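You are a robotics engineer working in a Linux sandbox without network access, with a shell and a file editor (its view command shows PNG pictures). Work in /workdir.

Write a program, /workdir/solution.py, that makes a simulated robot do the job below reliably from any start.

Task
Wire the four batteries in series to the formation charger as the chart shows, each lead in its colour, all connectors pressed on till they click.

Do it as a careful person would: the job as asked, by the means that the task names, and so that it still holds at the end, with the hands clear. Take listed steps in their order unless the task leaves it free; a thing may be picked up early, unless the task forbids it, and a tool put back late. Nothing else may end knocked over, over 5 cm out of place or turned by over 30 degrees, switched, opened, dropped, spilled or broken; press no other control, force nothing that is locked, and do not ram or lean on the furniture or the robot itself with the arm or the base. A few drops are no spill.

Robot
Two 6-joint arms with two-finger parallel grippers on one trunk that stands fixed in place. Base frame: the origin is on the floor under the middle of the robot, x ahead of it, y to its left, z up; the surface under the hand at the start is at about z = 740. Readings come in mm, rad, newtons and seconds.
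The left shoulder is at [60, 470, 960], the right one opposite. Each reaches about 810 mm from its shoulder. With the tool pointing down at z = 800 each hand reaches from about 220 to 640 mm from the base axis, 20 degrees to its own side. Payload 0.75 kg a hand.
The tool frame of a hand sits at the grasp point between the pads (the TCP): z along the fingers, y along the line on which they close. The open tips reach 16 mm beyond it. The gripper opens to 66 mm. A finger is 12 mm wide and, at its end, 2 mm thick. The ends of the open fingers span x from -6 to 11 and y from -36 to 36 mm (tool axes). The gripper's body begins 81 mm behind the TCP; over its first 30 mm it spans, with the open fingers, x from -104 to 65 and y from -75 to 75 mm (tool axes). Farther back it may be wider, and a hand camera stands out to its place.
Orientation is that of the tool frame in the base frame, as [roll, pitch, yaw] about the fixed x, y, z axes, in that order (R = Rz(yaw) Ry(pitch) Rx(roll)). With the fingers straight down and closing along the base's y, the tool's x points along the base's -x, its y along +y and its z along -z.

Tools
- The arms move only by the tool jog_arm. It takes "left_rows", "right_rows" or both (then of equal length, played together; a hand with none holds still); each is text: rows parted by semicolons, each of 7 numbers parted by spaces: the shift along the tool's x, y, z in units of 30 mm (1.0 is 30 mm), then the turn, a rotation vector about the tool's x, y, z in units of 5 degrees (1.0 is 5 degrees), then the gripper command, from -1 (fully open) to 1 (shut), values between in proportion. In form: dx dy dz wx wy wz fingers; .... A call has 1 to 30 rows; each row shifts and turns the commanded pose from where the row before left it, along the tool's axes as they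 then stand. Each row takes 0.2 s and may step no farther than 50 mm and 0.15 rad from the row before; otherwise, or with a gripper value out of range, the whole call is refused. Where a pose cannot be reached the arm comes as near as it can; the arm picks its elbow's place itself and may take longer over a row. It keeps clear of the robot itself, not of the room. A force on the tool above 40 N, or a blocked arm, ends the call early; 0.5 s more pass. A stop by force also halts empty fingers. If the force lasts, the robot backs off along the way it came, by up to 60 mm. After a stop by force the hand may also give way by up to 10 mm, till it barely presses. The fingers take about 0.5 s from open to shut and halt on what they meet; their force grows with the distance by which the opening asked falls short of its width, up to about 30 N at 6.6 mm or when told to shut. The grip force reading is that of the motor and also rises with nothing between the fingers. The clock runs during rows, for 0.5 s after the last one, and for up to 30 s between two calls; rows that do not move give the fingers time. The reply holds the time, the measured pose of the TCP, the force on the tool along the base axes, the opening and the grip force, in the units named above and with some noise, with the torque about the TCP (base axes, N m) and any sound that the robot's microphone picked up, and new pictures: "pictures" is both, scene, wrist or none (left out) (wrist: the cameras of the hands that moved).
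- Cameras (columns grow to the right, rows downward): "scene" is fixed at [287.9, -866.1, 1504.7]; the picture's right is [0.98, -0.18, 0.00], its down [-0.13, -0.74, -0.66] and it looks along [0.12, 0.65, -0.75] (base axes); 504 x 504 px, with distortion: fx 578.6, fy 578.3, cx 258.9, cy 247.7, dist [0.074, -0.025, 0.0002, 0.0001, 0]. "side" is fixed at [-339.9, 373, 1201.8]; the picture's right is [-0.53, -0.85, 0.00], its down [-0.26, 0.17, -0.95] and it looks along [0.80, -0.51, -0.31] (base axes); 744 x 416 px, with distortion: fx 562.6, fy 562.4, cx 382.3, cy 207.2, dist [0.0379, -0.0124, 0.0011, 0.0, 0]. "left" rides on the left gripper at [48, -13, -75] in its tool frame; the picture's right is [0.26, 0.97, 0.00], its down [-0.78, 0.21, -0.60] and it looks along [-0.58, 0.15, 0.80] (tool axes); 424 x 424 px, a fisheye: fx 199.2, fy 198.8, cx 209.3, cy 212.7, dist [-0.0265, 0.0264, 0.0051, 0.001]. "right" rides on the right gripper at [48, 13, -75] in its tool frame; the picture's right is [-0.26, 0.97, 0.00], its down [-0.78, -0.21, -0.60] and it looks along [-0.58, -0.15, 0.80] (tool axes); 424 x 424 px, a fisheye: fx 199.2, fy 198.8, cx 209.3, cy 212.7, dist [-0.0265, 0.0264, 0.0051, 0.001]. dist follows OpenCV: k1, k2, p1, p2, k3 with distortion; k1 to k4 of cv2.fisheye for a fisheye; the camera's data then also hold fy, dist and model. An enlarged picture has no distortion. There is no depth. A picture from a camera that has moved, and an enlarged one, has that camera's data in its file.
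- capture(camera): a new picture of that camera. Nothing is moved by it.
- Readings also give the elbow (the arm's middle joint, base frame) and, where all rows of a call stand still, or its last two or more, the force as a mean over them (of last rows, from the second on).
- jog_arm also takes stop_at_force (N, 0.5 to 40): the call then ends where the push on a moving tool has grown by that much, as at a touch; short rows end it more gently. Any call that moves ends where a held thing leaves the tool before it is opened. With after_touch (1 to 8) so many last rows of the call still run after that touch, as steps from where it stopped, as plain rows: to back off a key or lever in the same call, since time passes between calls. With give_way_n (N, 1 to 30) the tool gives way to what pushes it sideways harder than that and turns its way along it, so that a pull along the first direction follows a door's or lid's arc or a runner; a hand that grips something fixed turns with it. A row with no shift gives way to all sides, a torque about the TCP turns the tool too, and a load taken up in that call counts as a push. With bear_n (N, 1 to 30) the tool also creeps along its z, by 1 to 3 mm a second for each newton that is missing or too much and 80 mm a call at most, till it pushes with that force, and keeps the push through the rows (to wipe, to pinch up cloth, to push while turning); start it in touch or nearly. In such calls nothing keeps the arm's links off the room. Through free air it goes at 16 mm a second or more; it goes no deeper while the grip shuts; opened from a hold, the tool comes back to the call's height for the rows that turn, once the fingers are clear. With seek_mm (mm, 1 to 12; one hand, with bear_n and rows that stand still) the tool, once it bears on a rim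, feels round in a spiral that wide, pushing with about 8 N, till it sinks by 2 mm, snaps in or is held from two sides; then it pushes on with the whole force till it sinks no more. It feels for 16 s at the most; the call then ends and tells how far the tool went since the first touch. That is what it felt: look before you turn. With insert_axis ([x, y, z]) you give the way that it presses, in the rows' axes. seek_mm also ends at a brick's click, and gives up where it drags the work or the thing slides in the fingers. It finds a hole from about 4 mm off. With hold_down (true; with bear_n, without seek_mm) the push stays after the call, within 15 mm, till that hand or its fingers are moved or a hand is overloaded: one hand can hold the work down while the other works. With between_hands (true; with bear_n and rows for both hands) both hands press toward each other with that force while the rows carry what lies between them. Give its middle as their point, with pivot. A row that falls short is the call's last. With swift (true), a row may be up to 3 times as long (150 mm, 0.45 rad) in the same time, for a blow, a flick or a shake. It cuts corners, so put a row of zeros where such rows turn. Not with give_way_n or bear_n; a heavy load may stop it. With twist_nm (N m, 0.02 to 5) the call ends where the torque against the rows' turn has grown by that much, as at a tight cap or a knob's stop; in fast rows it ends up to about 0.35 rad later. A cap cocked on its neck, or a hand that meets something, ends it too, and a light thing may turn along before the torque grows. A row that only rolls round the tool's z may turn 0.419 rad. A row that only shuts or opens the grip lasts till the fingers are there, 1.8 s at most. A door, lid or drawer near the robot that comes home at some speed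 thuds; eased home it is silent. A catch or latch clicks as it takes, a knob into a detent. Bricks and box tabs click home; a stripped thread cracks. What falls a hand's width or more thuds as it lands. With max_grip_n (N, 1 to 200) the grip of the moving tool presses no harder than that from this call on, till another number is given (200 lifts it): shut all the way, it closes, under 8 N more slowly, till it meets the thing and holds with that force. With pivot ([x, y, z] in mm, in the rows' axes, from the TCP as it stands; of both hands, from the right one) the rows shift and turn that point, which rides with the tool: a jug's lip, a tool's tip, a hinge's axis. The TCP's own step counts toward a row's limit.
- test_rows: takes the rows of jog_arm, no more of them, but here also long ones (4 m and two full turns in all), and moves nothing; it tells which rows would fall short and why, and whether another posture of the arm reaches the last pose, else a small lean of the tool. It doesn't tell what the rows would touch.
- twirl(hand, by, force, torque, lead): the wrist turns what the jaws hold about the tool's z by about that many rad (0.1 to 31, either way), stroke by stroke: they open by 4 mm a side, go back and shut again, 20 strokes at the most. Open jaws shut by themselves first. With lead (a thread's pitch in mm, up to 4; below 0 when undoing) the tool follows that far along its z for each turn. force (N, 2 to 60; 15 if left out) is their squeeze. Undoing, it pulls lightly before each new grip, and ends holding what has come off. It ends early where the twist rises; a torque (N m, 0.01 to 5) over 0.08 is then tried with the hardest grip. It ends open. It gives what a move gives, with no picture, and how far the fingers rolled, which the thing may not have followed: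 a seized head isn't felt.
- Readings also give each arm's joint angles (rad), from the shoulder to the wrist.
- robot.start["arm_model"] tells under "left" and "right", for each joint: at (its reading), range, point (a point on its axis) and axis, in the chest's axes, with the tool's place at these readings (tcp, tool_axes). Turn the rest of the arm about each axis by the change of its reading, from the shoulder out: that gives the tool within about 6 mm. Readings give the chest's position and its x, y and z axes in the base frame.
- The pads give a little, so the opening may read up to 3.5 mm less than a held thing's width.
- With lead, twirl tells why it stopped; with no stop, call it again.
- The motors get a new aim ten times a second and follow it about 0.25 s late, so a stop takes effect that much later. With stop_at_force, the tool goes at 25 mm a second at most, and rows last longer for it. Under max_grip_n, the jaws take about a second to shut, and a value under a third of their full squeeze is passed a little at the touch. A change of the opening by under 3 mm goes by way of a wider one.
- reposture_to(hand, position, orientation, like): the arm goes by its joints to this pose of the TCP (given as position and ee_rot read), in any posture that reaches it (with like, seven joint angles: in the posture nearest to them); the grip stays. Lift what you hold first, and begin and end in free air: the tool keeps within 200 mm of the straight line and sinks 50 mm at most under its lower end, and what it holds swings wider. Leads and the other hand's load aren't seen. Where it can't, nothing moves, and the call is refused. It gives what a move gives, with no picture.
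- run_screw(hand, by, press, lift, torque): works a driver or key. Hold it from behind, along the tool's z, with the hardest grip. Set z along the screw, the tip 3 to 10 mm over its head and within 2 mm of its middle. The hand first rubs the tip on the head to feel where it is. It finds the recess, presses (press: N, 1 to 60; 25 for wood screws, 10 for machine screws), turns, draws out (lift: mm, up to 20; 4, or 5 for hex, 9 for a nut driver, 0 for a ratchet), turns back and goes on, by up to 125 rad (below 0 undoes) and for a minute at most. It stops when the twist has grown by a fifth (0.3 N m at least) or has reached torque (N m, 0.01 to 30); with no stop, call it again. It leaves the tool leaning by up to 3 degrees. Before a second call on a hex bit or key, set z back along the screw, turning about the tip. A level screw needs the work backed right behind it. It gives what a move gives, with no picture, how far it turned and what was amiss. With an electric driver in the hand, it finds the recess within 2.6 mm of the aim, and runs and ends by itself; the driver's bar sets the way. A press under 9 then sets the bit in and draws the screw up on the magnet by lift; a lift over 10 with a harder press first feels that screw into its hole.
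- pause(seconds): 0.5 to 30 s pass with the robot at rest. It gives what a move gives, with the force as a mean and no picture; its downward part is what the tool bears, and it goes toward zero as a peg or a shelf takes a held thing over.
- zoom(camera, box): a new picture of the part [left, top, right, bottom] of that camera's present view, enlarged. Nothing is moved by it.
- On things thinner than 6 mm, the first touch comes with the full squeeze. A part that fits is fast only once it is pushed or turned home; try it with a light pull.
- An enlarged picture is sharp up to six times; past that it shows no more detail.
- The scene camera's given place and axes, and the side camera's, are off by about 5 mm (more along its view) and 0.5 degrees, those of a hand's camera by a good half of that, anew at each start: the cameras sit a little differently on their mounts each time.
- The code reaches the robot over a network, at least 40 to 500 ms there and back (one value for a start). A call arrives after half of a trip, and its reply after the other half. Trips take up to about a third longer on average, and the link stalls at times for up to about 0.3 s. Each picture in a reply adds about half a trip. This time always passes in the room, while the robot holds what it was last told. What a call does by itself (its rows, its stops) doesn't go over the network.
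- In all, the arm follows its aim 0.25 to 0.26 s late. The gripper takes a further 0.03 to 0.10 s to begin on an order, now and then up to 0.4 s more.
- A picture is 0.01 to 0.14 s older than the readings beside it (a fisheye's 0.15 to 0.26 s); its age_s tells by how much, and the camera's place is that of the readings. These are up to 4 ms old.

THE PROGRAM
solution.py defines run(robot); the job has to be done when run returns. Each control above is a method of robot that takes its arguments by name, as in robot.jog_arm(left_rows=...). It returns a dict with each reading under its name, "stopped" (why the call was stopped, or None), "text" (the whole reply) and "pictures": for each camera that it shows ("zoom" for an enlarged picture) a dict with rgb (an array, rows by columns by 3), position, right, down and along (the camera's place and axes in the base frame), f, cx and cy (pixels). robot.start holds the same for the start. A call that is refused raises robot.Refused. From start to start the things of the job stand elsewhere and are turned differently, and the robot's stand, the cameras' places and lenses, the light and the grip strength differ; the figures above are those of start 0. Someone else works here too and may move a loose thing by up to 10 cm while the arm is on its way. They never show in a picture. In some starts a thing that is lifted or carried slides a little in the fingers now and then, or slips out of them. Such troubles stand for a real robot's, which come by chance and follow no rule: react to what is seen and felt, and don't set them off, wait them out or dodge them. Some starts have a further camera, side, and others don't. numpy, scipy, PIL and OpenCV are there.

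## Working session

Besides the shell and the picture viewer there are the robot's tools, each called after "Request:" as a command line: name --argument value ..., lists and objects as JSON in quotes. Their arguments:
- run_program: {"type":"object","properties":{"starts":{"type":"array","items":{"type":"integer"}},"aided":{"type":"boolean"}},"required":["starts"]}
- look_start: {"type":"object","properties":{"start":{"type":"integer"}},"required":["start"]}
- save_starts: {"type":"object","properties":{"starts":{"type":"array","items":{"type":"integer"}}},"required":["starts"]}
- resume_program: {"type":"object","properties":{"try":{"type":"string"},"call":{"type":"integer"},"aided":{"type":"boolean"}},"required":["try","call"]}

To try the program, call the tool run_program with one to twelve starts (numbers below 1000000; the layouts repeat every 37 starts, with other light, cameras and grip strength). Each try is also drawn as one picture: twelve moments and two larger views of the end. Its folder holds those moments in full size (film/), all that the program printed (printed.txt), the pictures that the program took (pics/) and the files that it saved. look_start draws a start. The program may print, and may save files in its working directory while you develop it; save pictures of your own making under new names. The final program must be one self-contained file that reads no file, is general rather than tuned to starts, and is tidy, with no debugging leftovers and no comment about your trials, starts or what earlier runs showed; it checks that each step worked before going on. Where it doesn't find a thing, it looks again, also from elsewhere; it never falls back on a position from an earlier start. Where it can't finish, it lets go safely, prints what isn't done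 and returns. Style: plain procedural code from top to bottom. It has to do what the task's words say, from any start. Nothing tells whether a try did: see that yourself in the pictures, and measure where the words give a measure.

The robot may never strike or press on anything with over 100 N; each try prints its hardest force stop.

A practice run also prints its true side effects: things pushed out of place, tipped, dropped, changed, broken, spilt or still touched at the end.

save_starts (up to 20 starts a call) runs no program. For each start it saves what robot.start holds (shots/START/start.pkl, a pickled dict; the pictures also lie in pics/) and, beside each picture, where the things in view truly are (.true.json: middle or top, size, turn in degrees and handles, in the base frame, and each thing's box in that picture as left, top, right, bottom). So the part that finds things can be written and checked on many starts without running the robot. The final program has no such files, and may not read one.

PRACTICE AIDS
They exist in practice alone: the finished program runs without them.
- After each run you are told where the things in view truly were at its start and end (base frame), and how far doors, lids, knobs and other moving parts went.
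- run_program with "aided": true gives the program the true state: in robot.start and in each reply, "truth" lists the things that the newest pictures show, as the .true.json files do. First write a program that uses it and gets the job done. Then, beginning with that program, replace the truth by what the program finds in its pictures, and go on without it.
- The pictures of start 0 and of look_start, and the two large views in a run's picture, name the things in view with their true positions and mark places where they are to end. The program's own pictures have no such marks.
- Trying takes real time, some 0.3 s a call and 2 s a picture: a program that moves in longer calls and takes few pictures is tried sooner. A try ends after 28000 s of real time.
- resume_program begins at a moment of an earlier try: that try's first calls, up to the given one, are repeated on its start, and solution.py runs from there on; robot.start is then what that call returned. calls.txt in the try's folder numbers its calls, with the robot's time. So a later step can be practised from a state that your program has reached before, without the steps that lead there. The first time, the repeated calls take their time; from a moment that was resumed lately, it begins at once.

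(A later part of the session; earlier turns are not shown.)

```bash
cd /workdir && cat src/c_see.py
```

```text
# ---------------------------------------------------------------- seeing

def ramp(value, low, high):
    return np.clip((value - low) / (high - low), 0, 1)


def hand_mask(view):
    """The pixels that show the hand itself, or lie outside the fisheye's circle."""
    hand = np.zeros(view.rgb.shape[:2], np.uint8)
    local = place(inverse(view.pose) @ view.tool, finger_points(view.width, 0.8)).reshape(2, len(FINGER_DEPTHS), 6, 3)
    for finger in local:
        for part in zip(finger, finger[1:]):
            if np.vstack(part)[:, 2].min() > 1:
                cv2.fillConvexPoly(hand, cv2.convexHull(np.clip(pixels(view, np.vstack(part)), -9000, 9000).round().astype(np.int32)), 255)
    if view.fisheye is not None:
        v, u = np.indices(hand.shape)
        hand[(np.hypot(u - view.middle[0], v - view.middle[1]) > 1.02 * view.focal[0]) | (v > view.middle[1] + 0.7 * view.focal[1])] = 255
    return hand


def classify(view):
    """Adds maps to a picture: of the hand, of what lies behind each pixel, and from 0 to 255 of the colours."""
    origin, uv = view.pose[:3, 3], np.indices(view.rgb.shape[:2])[::-1].transpose(1, 2, 0)
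    view.hand = hand_mask(view)
    view.reach = np.minimum(fixture_range(origin, rays(view, uv)), 5000).astype(np.float32)
    ground = place(inverse(world.fixture), on_level(view, uv, TABLE))[..., :2]
    bare = (view.reach == 5000) & np.all((ground > BENCH[0]) & (ground < BENCH[1]), -1)
    view.bare = 255 * cv2.erode(bare.astype(np.uint8), np.ones((3, 3)))
    rgb = view.rgb.astype(np.float32)
    smooth = cv2.GaussianBlur(rgb, (0, 0), 1.2)
    table = smooth[bare & (view.hand == 0) & (ground[..., 0] < 220)]
    if len(table) > 3000:
        view.arm.table_colour = np.median(table[table[:, 1] >= np.percentile(table[:, 1], 55)], axis=0)
    r, g, b = np.moveaxis((rgb if view.fisheye is not None else smooth) / view.arm.table_colour, 2, 0)
    tint = np.moveaxis(smooth / view.arm.table_colour, 2, 0)
    greenness = tint[1] - (tint[0] + tint[2]) / 2
    maps = {'red': ramp((r - g) / (r + g + 0.1), 0.14, 0.36), 'blue': ramp((b - r) / (b + r + 0.1), 0.08, 0.26),
            'black': ramp(np.maximum(g + 2.5 * np.clip(greenness, -0.06, 0.03), np.maximum(r, b) - 0.15), 0.72, 0.42),
            'table': (abs(tint[0] - tint[1]) < 0.08 * tint[1]) & (abs(tint[2] - tint[1]) < 0.08 * tint[1]) & (g > 0.6),
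            'chart': (greenness < -0.08 * tint[1]) & (g > 0.7) & (abs(r - b) < 0.25)}
    view.maps = {name: (255.0 * value).astype(np.uint8) for name, value in maps.items()}
    return view


def sample(image, uv, outside=0):
    """The image's values at these pixels."""
    flat = np.clip(uv, -99, 9999).reshape(-1, 2).astype(np.float32)
    parts = [cv2.remap(image, flat[None, k:k + 30000], None, cv2.INTER_LINEAR, borderValue=outside)[0] for k in range(0, len(flat), 30000)]
    return np.concatenate(parts).reshape(uv.shape[:-1] + image.shape[2:])


def fixture_range(origin, directions):
    """How far rays run before they meet the tray, the batteries or the charger."""
    start, way = place(inverse(world.fixture), origin), directions @ world.fixture[:3, :3] + 1e-9
    reach = np.full(way.shape[:-1], np.inf)
    for low, high in BLOCKS:
        a, b = (low - start) / way, (high - start) / way
        enter, leave = np.minimum(a, b).max(-1), np.maximum(a, b).min(-1)
        reach = np.where((enter < leave) & (enter > 0), np.minimum(reach, enter), reach)
    return reach


def sightings(view, points):
    """For each point its pixel and distance, whether nothing hides it, and whether bare table lies behind it."""
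    local = (points - view.pose[:3, 3]) @ view.pose[:3, :3]
    uv, distance = pixels(view, local), norm(local)
    visible = (sample(view.hand, uv, 255) < 20) & (sample(view.reach, uv) > distance) & (local[..., 2] > 0.3 * distance)
    return uv, distance, visible, sample(view.bare, uv) > 200


def spot_connectors(views, colour, points):
    """The points round which every view shows a lump of this colour as thick as a connector."""
    pro, contra, clear, total = np.zeros((4, len(points)))
    for view in views:
        uv, distance, visible, bare = sightings(view, points)
        mask = ((view.maps[colour] > 110) | (view.hand > 0)).astype(np.uint8)
        size = (sample(cv2.distanceTransform(mask, cv2.DIST_L2, 5), uv) + 0.3) * distance / view.focal[0]
        visible &= distance < 2.3 * view.focal[0]
        pro += visible & (size >= 6.5)
        contra += visible & (size < 4.5)
        clear += visible & bare & (size >= 6.5) & (size < 17)
        total += visible * np.minimum(size, 11)
    score = np.where((pro >= 2) & (clear >= 1) & (contra <= 0.2 * pro), total / np.maximum(pro + contra, 1) + 0.2 * np.minimum(clear, 5), 0)
    found = []
    while score.max(initial=0) > 0:
        near = norm(points - points[score.argmax()])
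        found.append(points[(near < 8) & (score > score.max() - 1)].mean(0))
        score[near < 19] = 0
    return found


def evidence(views, colour, middle, radius, step):
    """Rays round `middle`, how much of the colour each shows, and how much that counts."""
    a, b = combinations(*[np.arange(-radius, radius + 0.1, step)] * 2)
    disc = np.column_stack([a, b])[np.hypot(a, b) <= radius]
    parts = []
    for view in views:
        origin = view.pose[:3, 3]
        across = unit(np.cross(middle - origin, view.pose[:3, 1]))
        points = middle + disc @ np.array([across, unit(np.cross(across, middle - origin))])
        uv, distance, visible, bare = sightings(view, points + 8 * unit(origin - points))
        shown = sample(view.maps[colour], uv) / 255
        weight = np.where(bare | (colour == 'red'), 1 - 0.35 * shown, 1 - shown) * min(1, 1.2 * view.focal[0] / distance.mean())
        parts.append(np.column_stack([np.broadcast_to(origin, points.shape), unit(points - origin), shown, weight])[visible & (weight > 0.05)])
    parts = np.vstack(parts)
    return Record(origin=parts[:, :3], way=parts[:, 3:6], shown=parts[:, 6], weight=parts[:, 7], step=step)


def cylinder_outline(seen, middle, axis, radius, length):
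    """How far each ray passes outside a cylinder's outline."""
    offset = seen.origin - middle
    offset = offset - seen.way * np.einsum('ij,ij->i', offset, seen.way)[:, None]
    cosine = abs(seen.way @ axis)[:, None]
    sine = np.sqrt(np.maximum(1 - cosine ** 2, 1e-8))
    along = abs(offset @ axis)[:, None] / sine
    across = np.sqrt(np.maximum(np.einsum('ij,ij->i', offset, offset)[:, None] - along ** 2, 0))
    angle = np.linspace(0, np.pi / 2, 7)
    support = length / 2 * sine * np.sin(angle) + radius * np.sqrt(np.cos(angle) ** 2 + (cosine * np.sin(angle)) ** 2)
    return (across * np.cos(angle) + along * np.sin(angle) - support).max(1)


def misfit(seen, T, softness, boot=True):
    """The weighted differences between a connector at the pose T and what the rays show."""
    outside = cylinder_outline(seen, place(T, (0, 0, HEIGHT / 2)), T[:3, 2], RADIUS - 0.2, HEIGHT - 0.2)
    if boot:
        outside = np.minimum(outside, cylinder_outline(seen, place(T, (BOOT_END - 5, 0, BOOT_LEVEL)), T[:3, 0], BOOT_RADIUS, 10))
    return (0.5 - 0.5 * np.tanh(outside / softness) - seen.shown) * seen.weight * seen.step


def refine(seen, T, softness, boot, prior):
    """The pose near T that fits best, and its cost; `prior` gives further residuals for a pose."""
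    centre = pose((0, 0, HEIGHT / 2))

    def moved(x):
        return T @ centre @ nudge(x * (1, 1, 1, 0.07, 0.07, 0.07)) @ inverse(centre)

    fit = least_squares(lambda x: np.concatenate([misfit(seen, moved(x), softness, boot), prior(moved(x)), 0.03 * x]),
                        np.zeros(6), max_nfev=14, ftol=1e-4, xtol=1e-3)
    return moved(fit.x), 2 * fit.cost


def on_table(T):
    """A residual that draws a connector's lowest point to the table, as long as it is near."""
    lowest = place(T, (0, 0, HEIGHT / 2))[2] - HEIGHT / 2 * abs(T[2, 2]) - RADIUS * np.sqrt(max(1 - T[2, 2] ** 2, 0) + 1e-4)
    return [3 * np.arctan((lowest - TABLE) / 2)]


def fit_connector(views, colour, middle):
    """The pose of the connector near `middle`, whether it stands, lies or leans."""
    seen = evidence(views, colour, middle, 28, 2.0)
    if len(seen.shown) < 300:
        return None
    lying = [pose((*middle[:2], max(TABLE + RADIUS, middle[2] - 3)), turn(2, heading) @ turn(1, np.pi / 2)) for heading in np.radians([0, 45, 90, 135])]
    starts = [T @ pose((0, 0, -HEIGHT / 2)) for T in lying + [pose((*middle[:2], max(TABLE + HEIGHT / 2, middle[2])))]]
    T = min((refine(seen, T, 1.8, False, on_table) for T in starts), key=lambda fit: fit[1])[0]
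    seen = evidence(views, colour, place(T, (0, 0, HEIGHT / 2)), 26, 1.0)
    T = refine(seen, T, 0.8, False, on_table)[0]
    fits = []
    for end in (T, T @ pose((0, 0, HEIGHT), turn(0, np.pi))):
        rolled = [end @ pose(R=turn(2, angle)) for angle in np.radians(np.arange(0, 360, 12))]
        fits.append(refine(seen, min(rolled, key=lambda T: np.sum(misfit(seen, T, 0.8) ** 2)), 0.6, True, on_table))
    (T, cost), (other, other_cost) = sorted(fits, key=lambda fit: fit[1] + 60 * (fit[0][2, 2] < -0.7))
    return Record(colour=colour, pose=T, middle=place(T, (0, 0, HEIGHT / 2)), margin=abs(other_cost - cost), flaw=flaw(seen, T),
                  partner=None, cable=None)


def flaw(seen, T):
    """The share of a connector's inside that isn't its colour, plus that of a band round it that is."""
    outside = cylinder_outline(seen, place(T, (0, 0, HEIGHT / 2)), T[:3, 2], RADIUS, HEIGHT)
    inner, band = outside < -1.2, (outside > 1.2) & (outside < 5)
    if inner.sum() * seen.step ** 2 < 150 or band.sum() * seen.step ** 2 < 80:
        return 9.0
    return 4 * np.average(1 - seen.shown[inner], weights=seen.weight[inner]) + np.average(seen.shown[band], weights=seen.weight[band])


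def cable_doubt(views, colour, points):
    """From 0 to 1, how much the pictures speak against a cable at each of these points."""
    against, count = 0.1, 0.4
    for view in views:
        uv, distance, visible, bare = sightings(view, points)
        doubt = ramp(sample(view.gaps, uv) * distance / view.focal[0], 0.3, 3.5)
        weight = visible * np.minimum(1, (1.3 * view.focal[0] / distance) ** 2) * np.where(bare | (colour == 'red'), 1, doubt)
        against, count = against + weight * doubt, count + weight
    local = place(inverse(world.fixture), points)
    solid = np.min([points[:, 2] - TABLE] + [box_distance(local, low, high) for low, high in BLOCKS], axis=0) < 0.5
    return np.where(solid, 3.0, against / count)


def trace_cables(views, colour, ends):
    """The cable that fits the pictures best between any two of these connectors: its cost and its course, by pair."""
    for view in views:
        view.gaps = cv2.distanceTransform((view.maps[colour] < 70).astype(np.uint8), cv2.DIST_L2, 5)
    angle = np.radians(np.arange(0, 360, 15))
    rings = [place(end.pose, turn(2, angle) @ (CABLE_ROOT, 0, BOOT_LEVEL)) for end in ends]
    ring_costs = [4 * cable_doubt(views, colour, ring) + 0.6 * (1 - np.cos(angle)) for ring in rings]
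    bend, around = (np.append(v, 0) for v in combinations([0.13, 0.3, 0.6], np.radians(np.arange(0, 360, 60))))
    steps, cables = 27, {}
    for first, ring in enumerate(rings):
        root, heading, rise = combinations(np.argsort(ring_costs[first])[:8], np.radians(np.arange(0, 360, 20)), np.radians(np.arange(-60, 90, 20)))
        course, way, cost = ring[root, None], (turn(2, heading) @ turn(1, -rise))[:, :, 0], ring_costs[first][root]
        for count in range(1, steps + 2):
            across, spin = unit(np.cross(way, UP) + 1e-6), (around + count)[:, None, None]
            ways = (np.cos(bend)[:, None, None] * way
                    + np.sin(bend)[:, None, None] * (np.cos(spin) * across + np.sin(spin) * np.cross(across, way))).reshape(-1, 3)
            parents = np.tile(np.arange(len(way)), len(bend))
            points = course[parents, -1] + CABLE_LENGTH / steps * ways
            inside = np.min([norm(points - end.middle) for end in ends], axis=0) < 13
            costs = cost[parents] + np.repeat(1.6 * bend ** 2, len(way)) + cable_doubt(views, colour, points) + 0.2 * inside
            order = np.argsort(costs)[:5000]
            keep = order[np.sort(np.unique(np.round(np.hstack([points / 4, ways * 1.6])[order]), axis=0, return_index=True)[1])[:600]]
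            course, way, cost = np.concatenate([course[parents[keep]], points[keep, None]], 1), ways[keep], costs[keep]
            for second in range(len(ends)) if count >= steps - 1 else ():
                total = cost + (0.25 * np.maximum(norm(course[:, -1, None] - rings[second]) - 4, 0) + ring_costs[second]).min(1)
                pair = min(first, second), max(first, second)
                if second != first and total.min() < cables.get(pair, (np.inf,))[0]:
                    cables[pair] = total.min(), course[total.argmin()]
    return cables


def pairings(members):
    """All ways to split these into pairs; of an odd number, one stays single."""
    if len(members) < 2:
        return [[]]
    ways = [[(members[0], other)] + rest for other in members[1:] for rest in pairings([m for m in members[1:] if m != other])]
    return ways + (pairings(members[1:]) if len(members) % 2 else [])


def find_chart(views):
    """Finds the chart's foot: a straight border with table before it and white board behind it."""
    x, y = np.arange(100, 420, 4.0), np.arange(-400, 500, 4.0)
    ground = place(world.fixture, np.column_stack(combinations(x, y, [TABLE])))
    board, table, count = np.zeros((3, len(ground)))
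    for view in views:
        uv, _, visible, _ = sightings(view, ground)
        board += visible * sample(view.maps['chart'], uv) / 255
        table += visible * sample(view.maps['table'], uv) / 255
        count += visible
    board, table = ((v / np.maximum(count, 1)).reshape(len(x), len(y)).astype(np.float32) for v in (board, table))
    cx, cy, angle = combinations(np.arange(120, 330, 4.0), np.arange(-150, 250, 10.0), np.radians(np.arange(-30, 31, 2)))
    feet = pose(np.column_stack([cx, cy, 0 * cx]), turn(2, angle))
    score = 0
    for image, depth in ((board, 7), (table, -7)):
        points = place(feet, [(depth, along, 0) for along in range(-200, 201, 20)])
        score = score + sample(image, (points[..., 1::-1] - (y[0], x[0])) / 4).mean(1)
    if score.max() > 1.1:
        world.chart, world.chart_width = world.fixture @ feet[score.argmax()], 235.0


def best_vantage(arm, target, distances, cost):
    q, sight = vantage_points(arm, target, distances)
    if not len(q):
        return None, np.inf
    costs = cost(sight) + 0.06 * abs(q[:, 3]) + 0.05 * abs(q - joints(arm)).max(1)
    return q[costs.argmin()], costs.min()


def survey(lookouts):
    """Pictures from above of these places of the table, each by the arm that is better placed."""
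    views, targets = [], [place(world.fixture, (x, y, TABLE)) for x, y in lookouts]
    plans = []
    for target in targets:
        options = [(arm, *best_vantage(arm, target, [240, 290], lambda sight: sight[:, 2])) for arm in world.arms]
        plans.append(min(options, key=lambda option: option[2] + 0.0003 * norm(target - option[0].shoulder)))
    for arm, q, _ in sorted(plans, key=lambda plan: (plan[0].parked, plan[0].name)):
        make_way(arm)
        arm.opening = FULL_OPENING
        if q is not None and travel(arm, q):
            views.append(classify(capture(arm)))
    return views


def find_connectors(views, colour, count):
    """Up to so many connectors of a colour that lie or stand on the table."""
    points = bench_spots(3) if count else np.zeros((0, 3))
    points = shifted_to(points, TABLE + 13)
    points = points[room_distance(points + 3 * UP, posts=False) > 8]
    fits = [fit_connector(views, colour, spot) for spot in spot_connectors(views, colour, points)[:count + 4]] if count else []
    found = []
    for fit in sorted(filter(None, fits), key=lambda fit: fit.flaw):
        if fit.flaw < 1.6 and all(norm(fit.middle - other.middle) > 18 for other in found):
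            found.append(fit)
    return found[:count]


def inspect(arm, target, count=3):
    """Enlarged pictures of `target` from directions that differ, if possible with bare table behind it."""
    q, sight = vantage_points(arm, target, [150, 190], room=22)
    cameras = place(forward(arm, q), arm.mount[:3, 3])
    hidden = np.zeros(len(q))
    for offset in ((18, 0, 0), (-18, 0, 0), (0, 18, 0), (0, -18, 0), (0, 0, 18)):
        blocked = fixture_range(cameras, unit(target + offset - cameras))
        hidden += np.where(blocked < norm(target - cameras), 1.0, 0.25 * np.isfinite(blocked))
    views, used = [], []
    while len(used) < count and len(q):
        apart = np.min([norm(sight - other) for other in used], axis=0) if used else -sight[:, 2]
        k = np.argmin(0.4 * hidden - np.minimum(apart, 0.85 if used else 1) + 0.1 * abs(q[:, 3]) + 0.08 * abs(q - joints(arm)).max(1))
        used.append(sight[k])
        if travel(arm, q[k], 30):
            views.append(close_up(arm, target, 48))
    return views


def examine(arm, connector):
    """Improves a connector's pose from close by; tells whether it is still there."""
    make_way(arm)
    arm.opening = FULL_OPENING
    fit = fit_connector(inspect(arm, connector.middle), connector.colour, connector.middle)
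    if fit is None or fit.flaw > 1.3 or norm(fit.middle - connector.middle) > 14:
        return False
    connector.pose, connector.middle, connector.flaw = fit.pose, fit.middle, fit.flaw
    return True


def last_look(arm, connector):
    """The pose of the connector before the fingers, or None if it is gone."""
    seen = evidence([close_up(arm, connector.middle, 34)], connector.colour, connector.middle, 26, 0.8)
    if len(seen.shown) < 300:
        return connector.pose
    start = inverse(connector.pose)

    def prior(T):
        return np.append(1.5 * (place(T, (0, 0, HEIGHT / 2)) - connector.middle), 60 * Rotation.from_matrix((start @ T)[:3, :3]).as_rotvec())

    T = refine(seen, connector.pose, 0.6, True, prior)[0]
    moved = norm(place(T, (0, 0, HEIGHT / 2)) - connector.middle) > 4
    return None if moved or flaw(seen, T) > max(1.2, connector.flaw + 0.6) else T


def look_in_hand(arm, colour, held):
    """The held connector's pose in the tool's frame."""
    now = tool(arm)
    middle = place(now @ held, (0, 0, HEIGHT / 2))
    seen = evidence([close_up(arm, middle, 32)], colour, middle, 28, 0.7)
    pinch = (0, 0, (PINCH - held[:3, 3]) @ held[:3, 2])

    def prior(T):
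        local = inverse(now) @ T
        slid = place(local, pinch) - place(held, pinch)
        spin = Rotation.from_matrix(held[:3, :3].T @ local[:3, :3]).as_rotvec()
        return np.concatenate([[3 * slid[1], 150 * local[1, 2]], 2 * np.arctan(slid[::2] / 2), np.arctan(spin / 0.15)])

    fits = []
    for slide, pivot in ((0, 0), (0, 0.4), (0, -0.4), (5, 0), (-5, 0)):
        start = now @ pose(PINCH, turn(1, pivot)) @ pose(-PINCH) @ held @ pose((0, 0, slide))
        fits.append(refine(seen, refine(seen, start, 1.2, True, prior)[0], 0.4, True, prior))
    T = min(fits, key=lambda fit: fit[1])[0]
    return centred(inverse(now) @ T) if flaw(seen, T) < 1.5 else held
```

```bash
cd /workdir && cat src/d_plan.py src/e_act.py
```

```text
# ---------------------------------------------------------------- planning

def sweep_distance(points):
    """How far points, given in the tool's frame, are from the room that the fingers sweep as they shut on a connector."""
    depth, x, y = 16 - points[..., 2], points[..., 0], abs(points[..., 1])
    out = np.stack([-depth, 0.95 * np.maximum(-2.2 - 0.32 * depth - x, x - 8 - 0.18 * depth),
                    np.maximum(RADIUS + 0.08 * depth - y, 0.93 * (y - PICK_OPENING / 2 - 2.3 - 0.38 * depth))], -1)
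    return norm(np.maximum(out, 0)) + np.minimum(out.max(-1), 0)


def grasps(leans, levels):
    """Tool poses in a connector's frame, by their turn about it and by their kind, and what each costs by itself."""
    lean, level = combinations(np.radians(leans), levels)
    R = turn(2, HEADINGS)[:, None] @ turn(1, lean) @ DOWN
    G = pose(level[:, None] * UP - R @ PINCH, R)
    boot = sweep_distance(place(inverse(G), [(x, 0, BOOT_LEVEL) for x in (12, 16, 20)])).min(-1) - BOOT_RADIUS
    return Record(poses=G, lean=lean, level=level, cost=shortfall(boot, 4.0, 0.3))


def plug_grasps():
    kinds = grasps([0, 12, -12, 24, -24, 35, -35, 44, -44, 51, -51, 57, -57, 63, -63, 70, -70], [5.5, 8, 11, 14])
    kinds.cost = kinds.cost + 0.3 * (kinds.lean / 0.8) ** 2 + 0.2 * ((kinds.level - 11) / 5) ** 2
    return kinds


def shortfall(gap, ample, least):
    """No cost for an ample gap, a cost of 1 for the least one, and no way with less."""
    return np.where(gap >= least, ramp(gap, ample, least) ** 2, np.inf)


def posture_cost(arm, T, way_off, post=None, spare=None):
    """What it costs to hold the tool at these poses and to leave them along these shifts."""
    shape, T, way_off = T.shape[:-2], T.reshape(-1, 4, 4), np.broadcast_to(way_off, T.shape[:-2] + (3,)).reshape(-1, 3)
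    q, off = solve(arm, T), solve(arm, shifted(T, way_off))
    cost = 0.6 * shortfall(np.minimum(slack(arm, q), slack(arm, off) + 0.04), 0.25, 0.03) + 0.1 * q[:, 3] ** 2
    cost[~(abs(q - off).max(1) < 0.9)] = np.inf
    for test in (lambda good: shortfall(body_clearance(arm, q[good], post, spare), 16, 4),
                 lambda good: shortfall(finger_clearance(T[good], PICK_OPENING, post, spare), 4.5, 0.6),
                 lambda good: shortfall(body_clearance(arm, off[good], post, spare), 12, 4)):
        good = np.isfinite(cost)
        if good.any():
            cost[good] += test(good)
    return cost.reshape(shape), q.reshape(shape + (6,))


def pick_costs(arm, connector, kinds, at=None):
    """What each grasp costs on a connector where it is, or where it would be at the pose `at`."""
    T = (connector.pose if at is None else at) @ kinds.poses
    cost, q = np.where(T[..., 2, 2] < -0.45, kinds.cost, np.inf), np.zeros(T.shape[:2] + (6,))
    cost[place(T, finger_points(PICK_OPENING)[[1, 5, 61, 65]])[..., 2].min(-1) < TABLE + 0.6] = np.inf
    good = np.isfinite(cost)
    more, q[good] = posture_cost(arm, T[good], -50 * T[good][:, :3, 2], spare=connector)
    cost[good] += more
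    good = np.isfinite(cost)
    if at is None:
        cables = np.vstack([np.zeros((1, 3))] + [other.cable for other in world.loose if other.cable is not None])
        cables = cables[(norm(cables - connector.middle) < 70) & (norm(cables - connector.middle) > 13)]
        gap = sweep_distance(place(inverse(T[good]), cables)).min(-1, initial=99) - CABLE_RADIUS
        cost[good] += 1.3 * ramp(gap, 4, -2) ** 2
        for failed in world.failed_grasps:
            cost[good] += 0.8 * np.exp(-(norm(T[good][:, :3, 3] - failed[:3, 3]) / 15) ** 2 - (norm(T[good][:, :3, :3] - failed[:3, :3]).max(-1) / 0.4) ** 2)
    return cost, q


def seat_pose(post, heading, level=SEAT):
    """The pose of a connector on a post, or above it."""
    return world.fixture @ pose((*POSTS[post], level), turn(2, heading))


def seat_costs(arm, post, G):
    """What it costs to plug with these grasps, by grasp and by the boot's heading."""
    return posture_cost(arm, seat_pose(post, HEADINGS) @ G[:, None], 30 * UP, post)


def boot_costs(link, post, toward):
    """Prefers a boot that points off the batteries, and to the lead's other end while that lies on the table."""
    cost = 0.12 * (1 - np.cos(HEADINGS - link.outward))
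    if toward is not None:
        way = place(inverse(world.fixture), toward)[:2] - POSTS[post]
        cost = cost + 0.25 * (1 - np.cos(HEADINGS - np.arctan2(way[1], way[0])))
    return cost


def best_grasp(picks, seats, boots):
    """The least cost of picking and plugging together, and the index of its grasp."""
    (pick, pick_q), (seat, seat_q), count = picks, seats, len(HEADINGS)
    boot = boots[(np.arange(count) - np.arange(count)[:, None]) % count]
    total = pick[:, :, None] + seat + boot[:, None] + 0.05 * np.nan_to_num(abs(pick_q[:, :, None, 5] - seat_q[..., 5]))
    return total.min(), np.unravel_index(total.argmin(), total.shape)[:2]


def cable_needed(anchor, points):
    """The length of the shortest line from `anchor` to each point that passes over the batteries and the charger."""
    line = anchor + np.linspace(0, 1, 30)[:, None] * (points[:, None] - anchor)
    local, ground = place(inverse(world.fixture), line), np.zeros(line.shape[:2])
    for low, high in BLOCKS:
        ground = np.maximum(ground, np.all((local[..., :2] > low[:2]) & (local[..., :2] < high[:2]), -1) * (high[2] + 4.0))
    line[..., 2] = np.maximum(line[..., 2], ground)
    return (norm(line - anchor) + norm(line - points[:, None])).max(1)


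def bench_spots(step):
    """A grid of points at the height of a lying connector's middle."""
    x, y = (np.arange(low + 22, high - 22, step) for low, high in zip(*BENCH))
    return place(world.fixture, np.column_stack(combinations(x, y, [TABLE + RADIUS])))


def openness(spots, spare):
    """How much room there is round these spots on the table."""
    return np.minimum(room_distance(shifted_to(spots, 822), posts=False).clip(0, 80) * 0.5 + room_distance(shifted_to(spots, 770), posts=False).clip(0, 29)
                      + 0.3 * np.min([box_distance(place(inverse(world.fixture), spots), *block) for block in BLOCKS], axis=0).clip(0, 90),
                      1.6 * loose_distance(spots, spare))


def landing(partner, post):
    """Where a lead's other end comes to lie when this one is carried to `post`."""
    top = place(seat_pose(post, 0), (0, 0, 45))
    way = partner + np.linspace(0, 1, 60)[:, None] * (shifted_to(top, partner[2]) - partner)
    return way[np.argmax(np.append(cable_needed(top, way)[:-1] < CABLE_LENGTH + 5, True))]


def resting_poses(connector, anchor):
    """Poses on the table, standing and lying, to which a connector can be moved while its lead's other end stays at `anchor`."""
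    spots = np.vstack([shifted_to(connector.middle, TABLE + RADIUS), bench_spots(10)])
    stretch = cable_needed(anchor, spots)
    stretch = np.maximum(stretch - max(CABLE_LENGTH - 5, min(stretch[0], CABLE_LENGTH + 15)), 0)
    spots, stretch = spots[stretch < 60], stretch[stretch < 60]
    merit = openness(spots, connector) - 0.08 * norm(spots - connector.middle) - 3 * stretch
    axis, poses = connector.pose[:3, 2], []
    for _ in range(3):
        spot = spots[merit.argmax()]
        merit = merit - 100 * (norm(spots - spot) < 45)
        for target, height in ((UP, HEIGHT / 2), (unit(np.append(axis[:2], 0) + 1e-3 * connector.pose[:3, 1] * (1, 1, 0)), RADIUS)):
            angle = np.arccos(np.clip(axis @ target, -1, 1))
            if angle < 1.75 and (target is UP or axis[2] < 0.9):
                R = turn(2, HEADINGS[::3]) @ Rotation.from_rotvec(angle * unit(np.cross(axis, target))).as_matrix() @ connector.pose[:3, :3]
                poses.append(pose(shifted_to(spot, TABLE + height), R) @ pose((0, 0, -HEIGHT / 2)))
    return poses


def rated_rests(connector, anchor, posts):
    """Resting poses, each with the cost of plugging the connector from there, the best first."""
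    kinds, rated = grasps([0, 30, -30, 44, -44, 55, -55], [6, 11]), []
    seats = {arm.name: [seat_costs(arm, post, kinds.poses[0]) for post in posts] for arm in world.arms}
    arms = [arm for arm in world.arms if any(np.isfinite(seat[0]).any() for seat in seats[arm.name])]
    for ring in resting_poses(connector, anchor):
        costs = np.full(len(ring), 4.0)
        for k, rest in enumerate(ring):
            for arm in arms:
                picks = pick_costs(arm, connector, kinds, rest)
                costs[k] = min([costs[k]] + [best_grasp(picks, seat, 0 * HEADINGS)[0] for seat in seats[arm.name]])
        costs += 0.4 * (np.roll(costs, 1) + np.roll(costs, -1)) + 0.3 * (1 - np.cos(HEADINGS[::3]))
        rated += list(zip(costs + 0.7 * connector_moves(connector) * ring[:, 2, 2], ring))
    return sorted(rated, key=lambda item: item[0])


def connector_moves(connector):
    """How often a connector has been set down near where this one is."""
    return sum(norm(connector.middle - spot) < 50 for spot in world.set_down)


def plan_move(connector, anchor, posts):
    """The arm, the grasp and the resting pose that bring a connector to where it can be plugged from."""
    kinds = grasps([0, 15, -15, 30, -30, 45, -45, 60, -60, 75, -75, 90, -90, 105, -105, 120, -120, 150, -150, 180], [5, 8.5, 12, 16, 28.5])
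    kinds.cost = kinds.cost + 0.3 * ((kinds.level - 14) / 12) ** 2
    rests, best = rated_rests(connector, anchor, posts), Record(cost=np.inf)
    for arm in world.arms:
        pick, pick_q = pick_costs(arm, connector, kinds)
        chosen = np.argsort(pick, axis=None)[:min(150, np.isfinite(pick).sum())]
        G = kinds.poses.reshape(-1, 4, 4)[chosen]
        for cost, rest in rests if len(G) else ():
            if cost + pick.min() < best.cost:
                T = shifted(rest, UP) @ G
                put, put_q = posture_cost(arm, T, -50 * T[:, :3, 2], spare=connector)
                total = cost + pick.ravel()[chosen] + put + 0.05 * np.nan_to_num(abs(put_q[:, 5] - pick_q[..., 5].ravel()[chosen]))
                if total.min() < best.cost:
                    best = Record(cost=total.min(), arm=arm, grasp=G[total.argmin()], rest=rest)
    return best


# ---------------------------------------------------------------- handling

def holds(arm):
    return abs(world.reply[arm.name + '_width'] - 2 * RADIUS + 1) < 2.2


def centred(held):
    """A connector's pose in the tool's frame, as the shut fingers leave it."""
    axis = held[:3, 2]
    R = Rotation.from_rotvec(np.cross(axis, unit(axis * (1, 0, 1)))).as_matrix() @ held[:3, :3]
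    pinched = place(held, (0, 0, (PINCH - held[:3, 3]) @ axis))
    return pose(pinched * (1, 0, 1) - R[:, 2] * ((PINCH - held[:3, 3]) @ axis), R)


def pick(arm, connector, grasp):
    """Takes a connector and lifts it; gives its pose in the tool's frame, or None."""
    goal = connector.pose @ grasp
    stand_off = next((T for T in (shifted(goal @ pose((0, 0, -50)), rise * UP) for rise in (30, 15)) if slack(arm, solve(arm, T)) > 0), goal @ pose((0, 0, -50)))
    world.failed_grasps.append(goal)
    arm.opening = PICK_OPENING
    if not (travel(arm, solve(arm, stand_off), 25) and glide(arm, goal @ pose((0, 0, -50))) and glide(arm, goal @ pose((0, 0, -27)), rest=2)):
        return None
    seen = last_look(arm, connector)
    if seen is not None:
        goal = seen @ grasp
        settle(arm, goal @ pose((0, 0, -22)), 0.8)
        if glide(arm, goal, 6, stop_at_force=14):
            settle(arm, goal, 0.7)
        if norm(tool(arm)[:3, 3] - goal[:3, 3]) < 3:
            grip(arm, 0, 5)
            held = centred(inverse(tool(arm)) @ seen)
            if holds(arm) and glide(arm, shifted(tool(arm), 30 * UP), 8) and holds(arm):
                world.failed_grasps.pop()
                return held
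    let_go(arm)
    return None


def let_go(arm):
    """Opens the fingers and draws the hand back."""
    grip(arm, PICK_OPENING, 4)
    start = tool(arm)
    for back, rise in ((50, 0), (35, 10), (20, 25), (0, 40)):
        if glide(arm, shifted(start @ pose((0, 0, -back)), rise * UP), 10):
            break
    glide(arm, shifted(tool(arm), 30 * UP), 20)


def reach_with(arm, q, point, target):
    """Sets the first three of these joint angles so that a point of the tool comes to `target`."""
    q = q.copy()
    for _ in range(8):
        at = place(forward(arm, q), point)
        J = (place(forward(arm, q[:, None] + 1e-4 * np.eye(6)[:3]), point) - at[:, None]) / 1e-4
        step = np.linalg.solve(J @ np.swapaxes(J, 1, 2) + 50 * np.eye(3), J @ (target - at)[..., None])[..., 0]
        q[:, :3] = np.clip(q[:, :3] + np.clip(step, -0.3, 0.3), (JOINT_LOW + arm.offset)[:3], (JOINT_HIGH + arm.offset)[:3])
    return q


def load_clearance(arm, q, held, post=None):
    """The least gap between the room and the arm with the connector that it holds."""
    T = forward(arm, q)
    points = place(T @ held, [(0, 0, 6), (0, 0, 27)])
    load = np.minimum(room_distance(points, post), loose_distance(points)).min(-1) - 12
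    return np.minimum(np.minimum(body_clearance(arm, q, post) - 4, finger_clearance(T, 2 * RADIUS, post)), load)


def carry(arm, held, goal, anchor, post=None, via=None):
    """Takes the held connector to the tool pose `goal`, low, clear of everything and within its cable's length of `anchor`."""
    ends = np.array([joints(arm), solve(arm, goal)])
    point, part = place(held, (0, 0, HEIGHT / 2)), np.linspace(0, 1, 41)
    a, b = place(forward(arm, ends), point)
    paths = [(0.0, np.vstack([ends[:1], straight(arm, goal)]))] if via is None else []
    for height in (0, 800, 872, 886, 905, 930, 960):
        for penalty, detour in [(0.5, [])] if via is None else [(0.5, [via]), (3.5, [(via + b) / 2]), (6.5, [])]:
            corners = np.array([a] + [np.append(p[:2], max(height, min(a[2], b[2]), p[2] * (p is a or p is b))) for p in [a] + detour + [b]] + [b])
            marks = np.concatenate([[0], np.linspace(0.2, 0.85, len(corners) - 2), [1]])
            line = np.column_stack([np.interp(part, marks, column) for column in corners.T])
            for window in ((0.2, 0.85), (0.1, 0.5), (0.5, 0.85)):
                q = ends[0] + ramp(part, *window)[:, None] * (ends[1] - ends[0])
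                q = np.vstack([reach_with(arm, q, point, line)[:-1], ends[1:]])
                paths.append((penalty + 0.03 * (line[:, 2].max() - max(a[2], b[2])), q))
    best = None
    for cost, q in paths:
        if slack(arm, q).min() > -0.08 and abs(np.diff(q, axis=0)).max() < 0.5 and (best is None or cost < best[0]):
            gaps, line = load_clearance(arm, q, held, post), place(forward(arm, q), point)
            needed = np.minimum(12, np.minimum(gaps[0] + 0.15 * norm(line - a), gaps[-1] + 0.15 * norm(line - b)))
            stretch = cable_needed(anchor, line) if anchor is not None else np.zeros(1)
            cost += 2 * max((needed - gaps).max(), 0) + 0.5 * max(stretch.max() - max(stretch[0], stretch[-1], CABLE_LENGTH - 10), 0)
            if best is None or cost < best[0]:
                best = cost, q, gaps.min() - min(gaps[0], gaps[-1], 2)
    return best is not None and best[2] > -2 and follow(arm, best[1], 18.0, rest=2) and holds(arm)


def show_pose(arm, held, anchor, goal):
    """A tool pose, if possible on the way to `goal`, at which the hand's camera sees bare table behind the held connector."""
    now, point = tool(arm), place(held, (0, 0, HEIGHT / 2))
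    here = place(now, point)
    x, y, z, pitch, roll, yaw = combinations(*[[0, -30, 30, -70, 70, -120, 120]] * 2, [790, 830, 880], [0, -0.4, 0.4], [0, -0.4, 0.4], [0, -0.7, 0.7])
    R, spots = turn(2, yaw) @ now[:3, :3] @ turn(1, pitch) @ turn(0, roll), np.column_stack([here[0] + x, here[1] + y, z])
    T = pose(spots - R @ point, R)
    cameras, q = place(T, arm.mount[:3, 3]), solve(arm, T)
    stretch = np.maximum(cable_needed(anchor, spots) - max(CABLE_LENGTH - 15, cable_needed(anchor, here[None])[0]), 0)
    cost = 0.002 * (norm(spots - here) + norm(spots - goal)) + 0.25 * (abs(pitch) + abs(roll) + abs(yaw)) + 0.04 * stretch
    others = np.vstack([np.zeros((1, 3))] + [np.vstack([other.middle, *([] if other.cable is None else other.cable)]) for other in world.loose])
    for across in np.array([(0, 0, 0), (22, 0, 8), (-22, 0, -8), (0, 16, 0), (0, -16, 0)]):
        way = unit(place(T, point + across) - cameras)
        ground = cameras + way * ((TABLE + 5 - cameras[:, 2]) / np.minimum(way[:, 2], -1e-3))[:, None]
        local = place(inverse(world.fixture), ground)[:, :2]
        bare = np.isinf(fixture_range(cameras, way)) & np.all((local > BENCH[0]) & (local < (220, BENCH[1][1])), -1)
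        cost += 0.6 * ~bare + 0.12 * (cKDTree(others).query(ground)[0] < 18)
    cost[slack(arm, q) < 0.05] = np.inf
    chosen = np.argsort(cost)[:400]
    cost = cost[chosen] + shortfall(np.nan_to_num(load_clearance(arm, q[chosen], held)), 14, 7)
    return T[chosen[cost.argmin()]] if np.isfinite(cost.min()) else now


def press(arm, post, heading, held, offset):
    """Lowers the held connector on its post and presses till it clicks; tells whether it did."""
    def tool_at(level):
        return shifted(seat_pose(post, heading, level), offset) @ inverse(held)

    def level():
        return (tool(arm) @ held)[2, 3]

    settle(arm, tool_at(POST_TOP + 5), 0.6)
    glide(arm, tool_at(POST_TOP + 2), 3)
    settle(arm, tool_at(POST_TOP + 1.5), 0.5)
    lead = arm.aim - joints(arm)
    send(arm, [solve(arm, tool_at(POST_TOP + 1.5 - step)) + lead for step in (1.5, 3, 4.5, 6)], 2)
    clicked = False
    for force in (5, 9, 13, 17, 21, 25, 29):
        q = solve(arm, tool_at(level()))
        push = jacobian(arm, q)[:3].T @ (-force * UP) / JOINT_STIFFNESS
        done = send(arm, [q - arm.offset + arm.sag + np.clip(push * 1e3, -1, 1) * 0.5 * arm.play + push], 3)
        clicked = 'snap' in str(world.reply.get('heard'))
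        if clicked or not done or level() < SEAT - 4 or (force > 5 and level() > POST_TOP - 2.5):
            break
    arm.way = np.zeros(6)
    send(arm, [arm.read + arm.sag], 2)
    return clicked


def plug(arm, connector, grasp, link, post, anchor):
    """Picks a connector up and plugs it on `post`; its lead's other end is at `anchor`."""
    held = pick(arm, connector, grasp)
    if held is None:
        return
    world.loose = [other for other in world.loose if other is not connector]
    second = any(name in world.plugged for name in link.posts)
    top = place(seat_pose(post, 0), (0, 0, 35))
    for offset in ((0, 0, 0), (0, 0, 0), (2, 0, 0), (-2, 0, 0)):
        carry(arm, held, show_pose(arm, held, anchor, top), anchor)
        held = look_in_hand(arm, link.colour, held) if holds(arm) else None
        if held is None:
            break
        cost, q = (value[0] for value in seat_costs(arm, post, inverse(held)[None]))
        cost = cost + boot_costs(link, post, None if second else anchor) + 0.05 * np.nan_to_num(abs(q[:, 5] - joints(arm)[5]))
        heading = HEADINGS[cost.argmin()]
        via = top + 75 * world.fixture[:3, :3] @ turn(2, link.outward)[:, 0] if second else None
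        if np.isinf(cost.min()) or not carry(arm, held, seat_pose(post, heading, POST_TOP + 7) @ inverse(held), anchor if second else None, post, via):
            break
        way = unit(np.append(tool(arm)[:2, 0] * tool(arm)[2, 2] - tool(arm)[:2, 2] * tool(arm)[2, 0], 0))
        if press(arm, post, heading, held, offset[0] * way):
            world.plugged[post] = Record(colour=link.colour, pose=seat_pose(post, heading), middle=place(seat_pose(post, 0), (0, 0, HEIGHT / 2)))
            let_go(arm)
            return
        glide(arm, shifted(tool(arm), (POST_TOP + 12 - (tool(arm) @ held)[2, 3]) * UP), 5)
    if held is not None and holds(arm):
        set_down(arm, link, held, anchor, None)
    else:
        let_go(arm)


def set_down(arm, link, held, anchor, rest):
    """Puts the held connector on the table, at the pose `rest` or at the best other one, and lets go."""
    now = tool(arm) @ held
    connector = Record(pose=now, middle=place(now, (0, 0, HEIGHT / 2)))
    rests = [rest] if rest is not None else [T for _, T in rated_rests(connector, anchor, [name for name in link.posts if name not in world.plugged])]
    spots = [place(T, (0, 0, HEIGHT / 2)) for T in rests]
    goals = [shifted(T, UP) @ inverse(held) for T in rests]
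    for spot in spots[:1] + spots[::16]:
        for heading in HEADINGS[::6]:
            R = turn(2, heading) @ DOWN
            goals.append(pose(shifted_to(spot, TABLE + 24) - R @ place(held, (0, 0, HEIGHT / 2)), R))
    goals = np.array(goals)
    costs = posture_cost(arm, goals, -50 * goals[:, :3, 2])[0]
    for goal in goals[np.isfinite(costs)][:6]:
        if not holds(arm) or carry(arm, held, shifted(goal, 15 * UP), anchor):
            glide(arm, goal, 5, stop_at_force=12)
            world.set_down.append(place(goal @ held, (0, 0, HEIGHT / 2)))
            break
    let_go(arm)


def move(plan, connector, link, anchor):
    """Lays a connector where it can be plugged from."""
    held = pick(plan.arm, connector, plan.grasp)
    if held is not None:
        world.loose = [other for other in world.loose if other is not connector]
        set_down(plan.arm, link, held, anchor, plan.rest)
```

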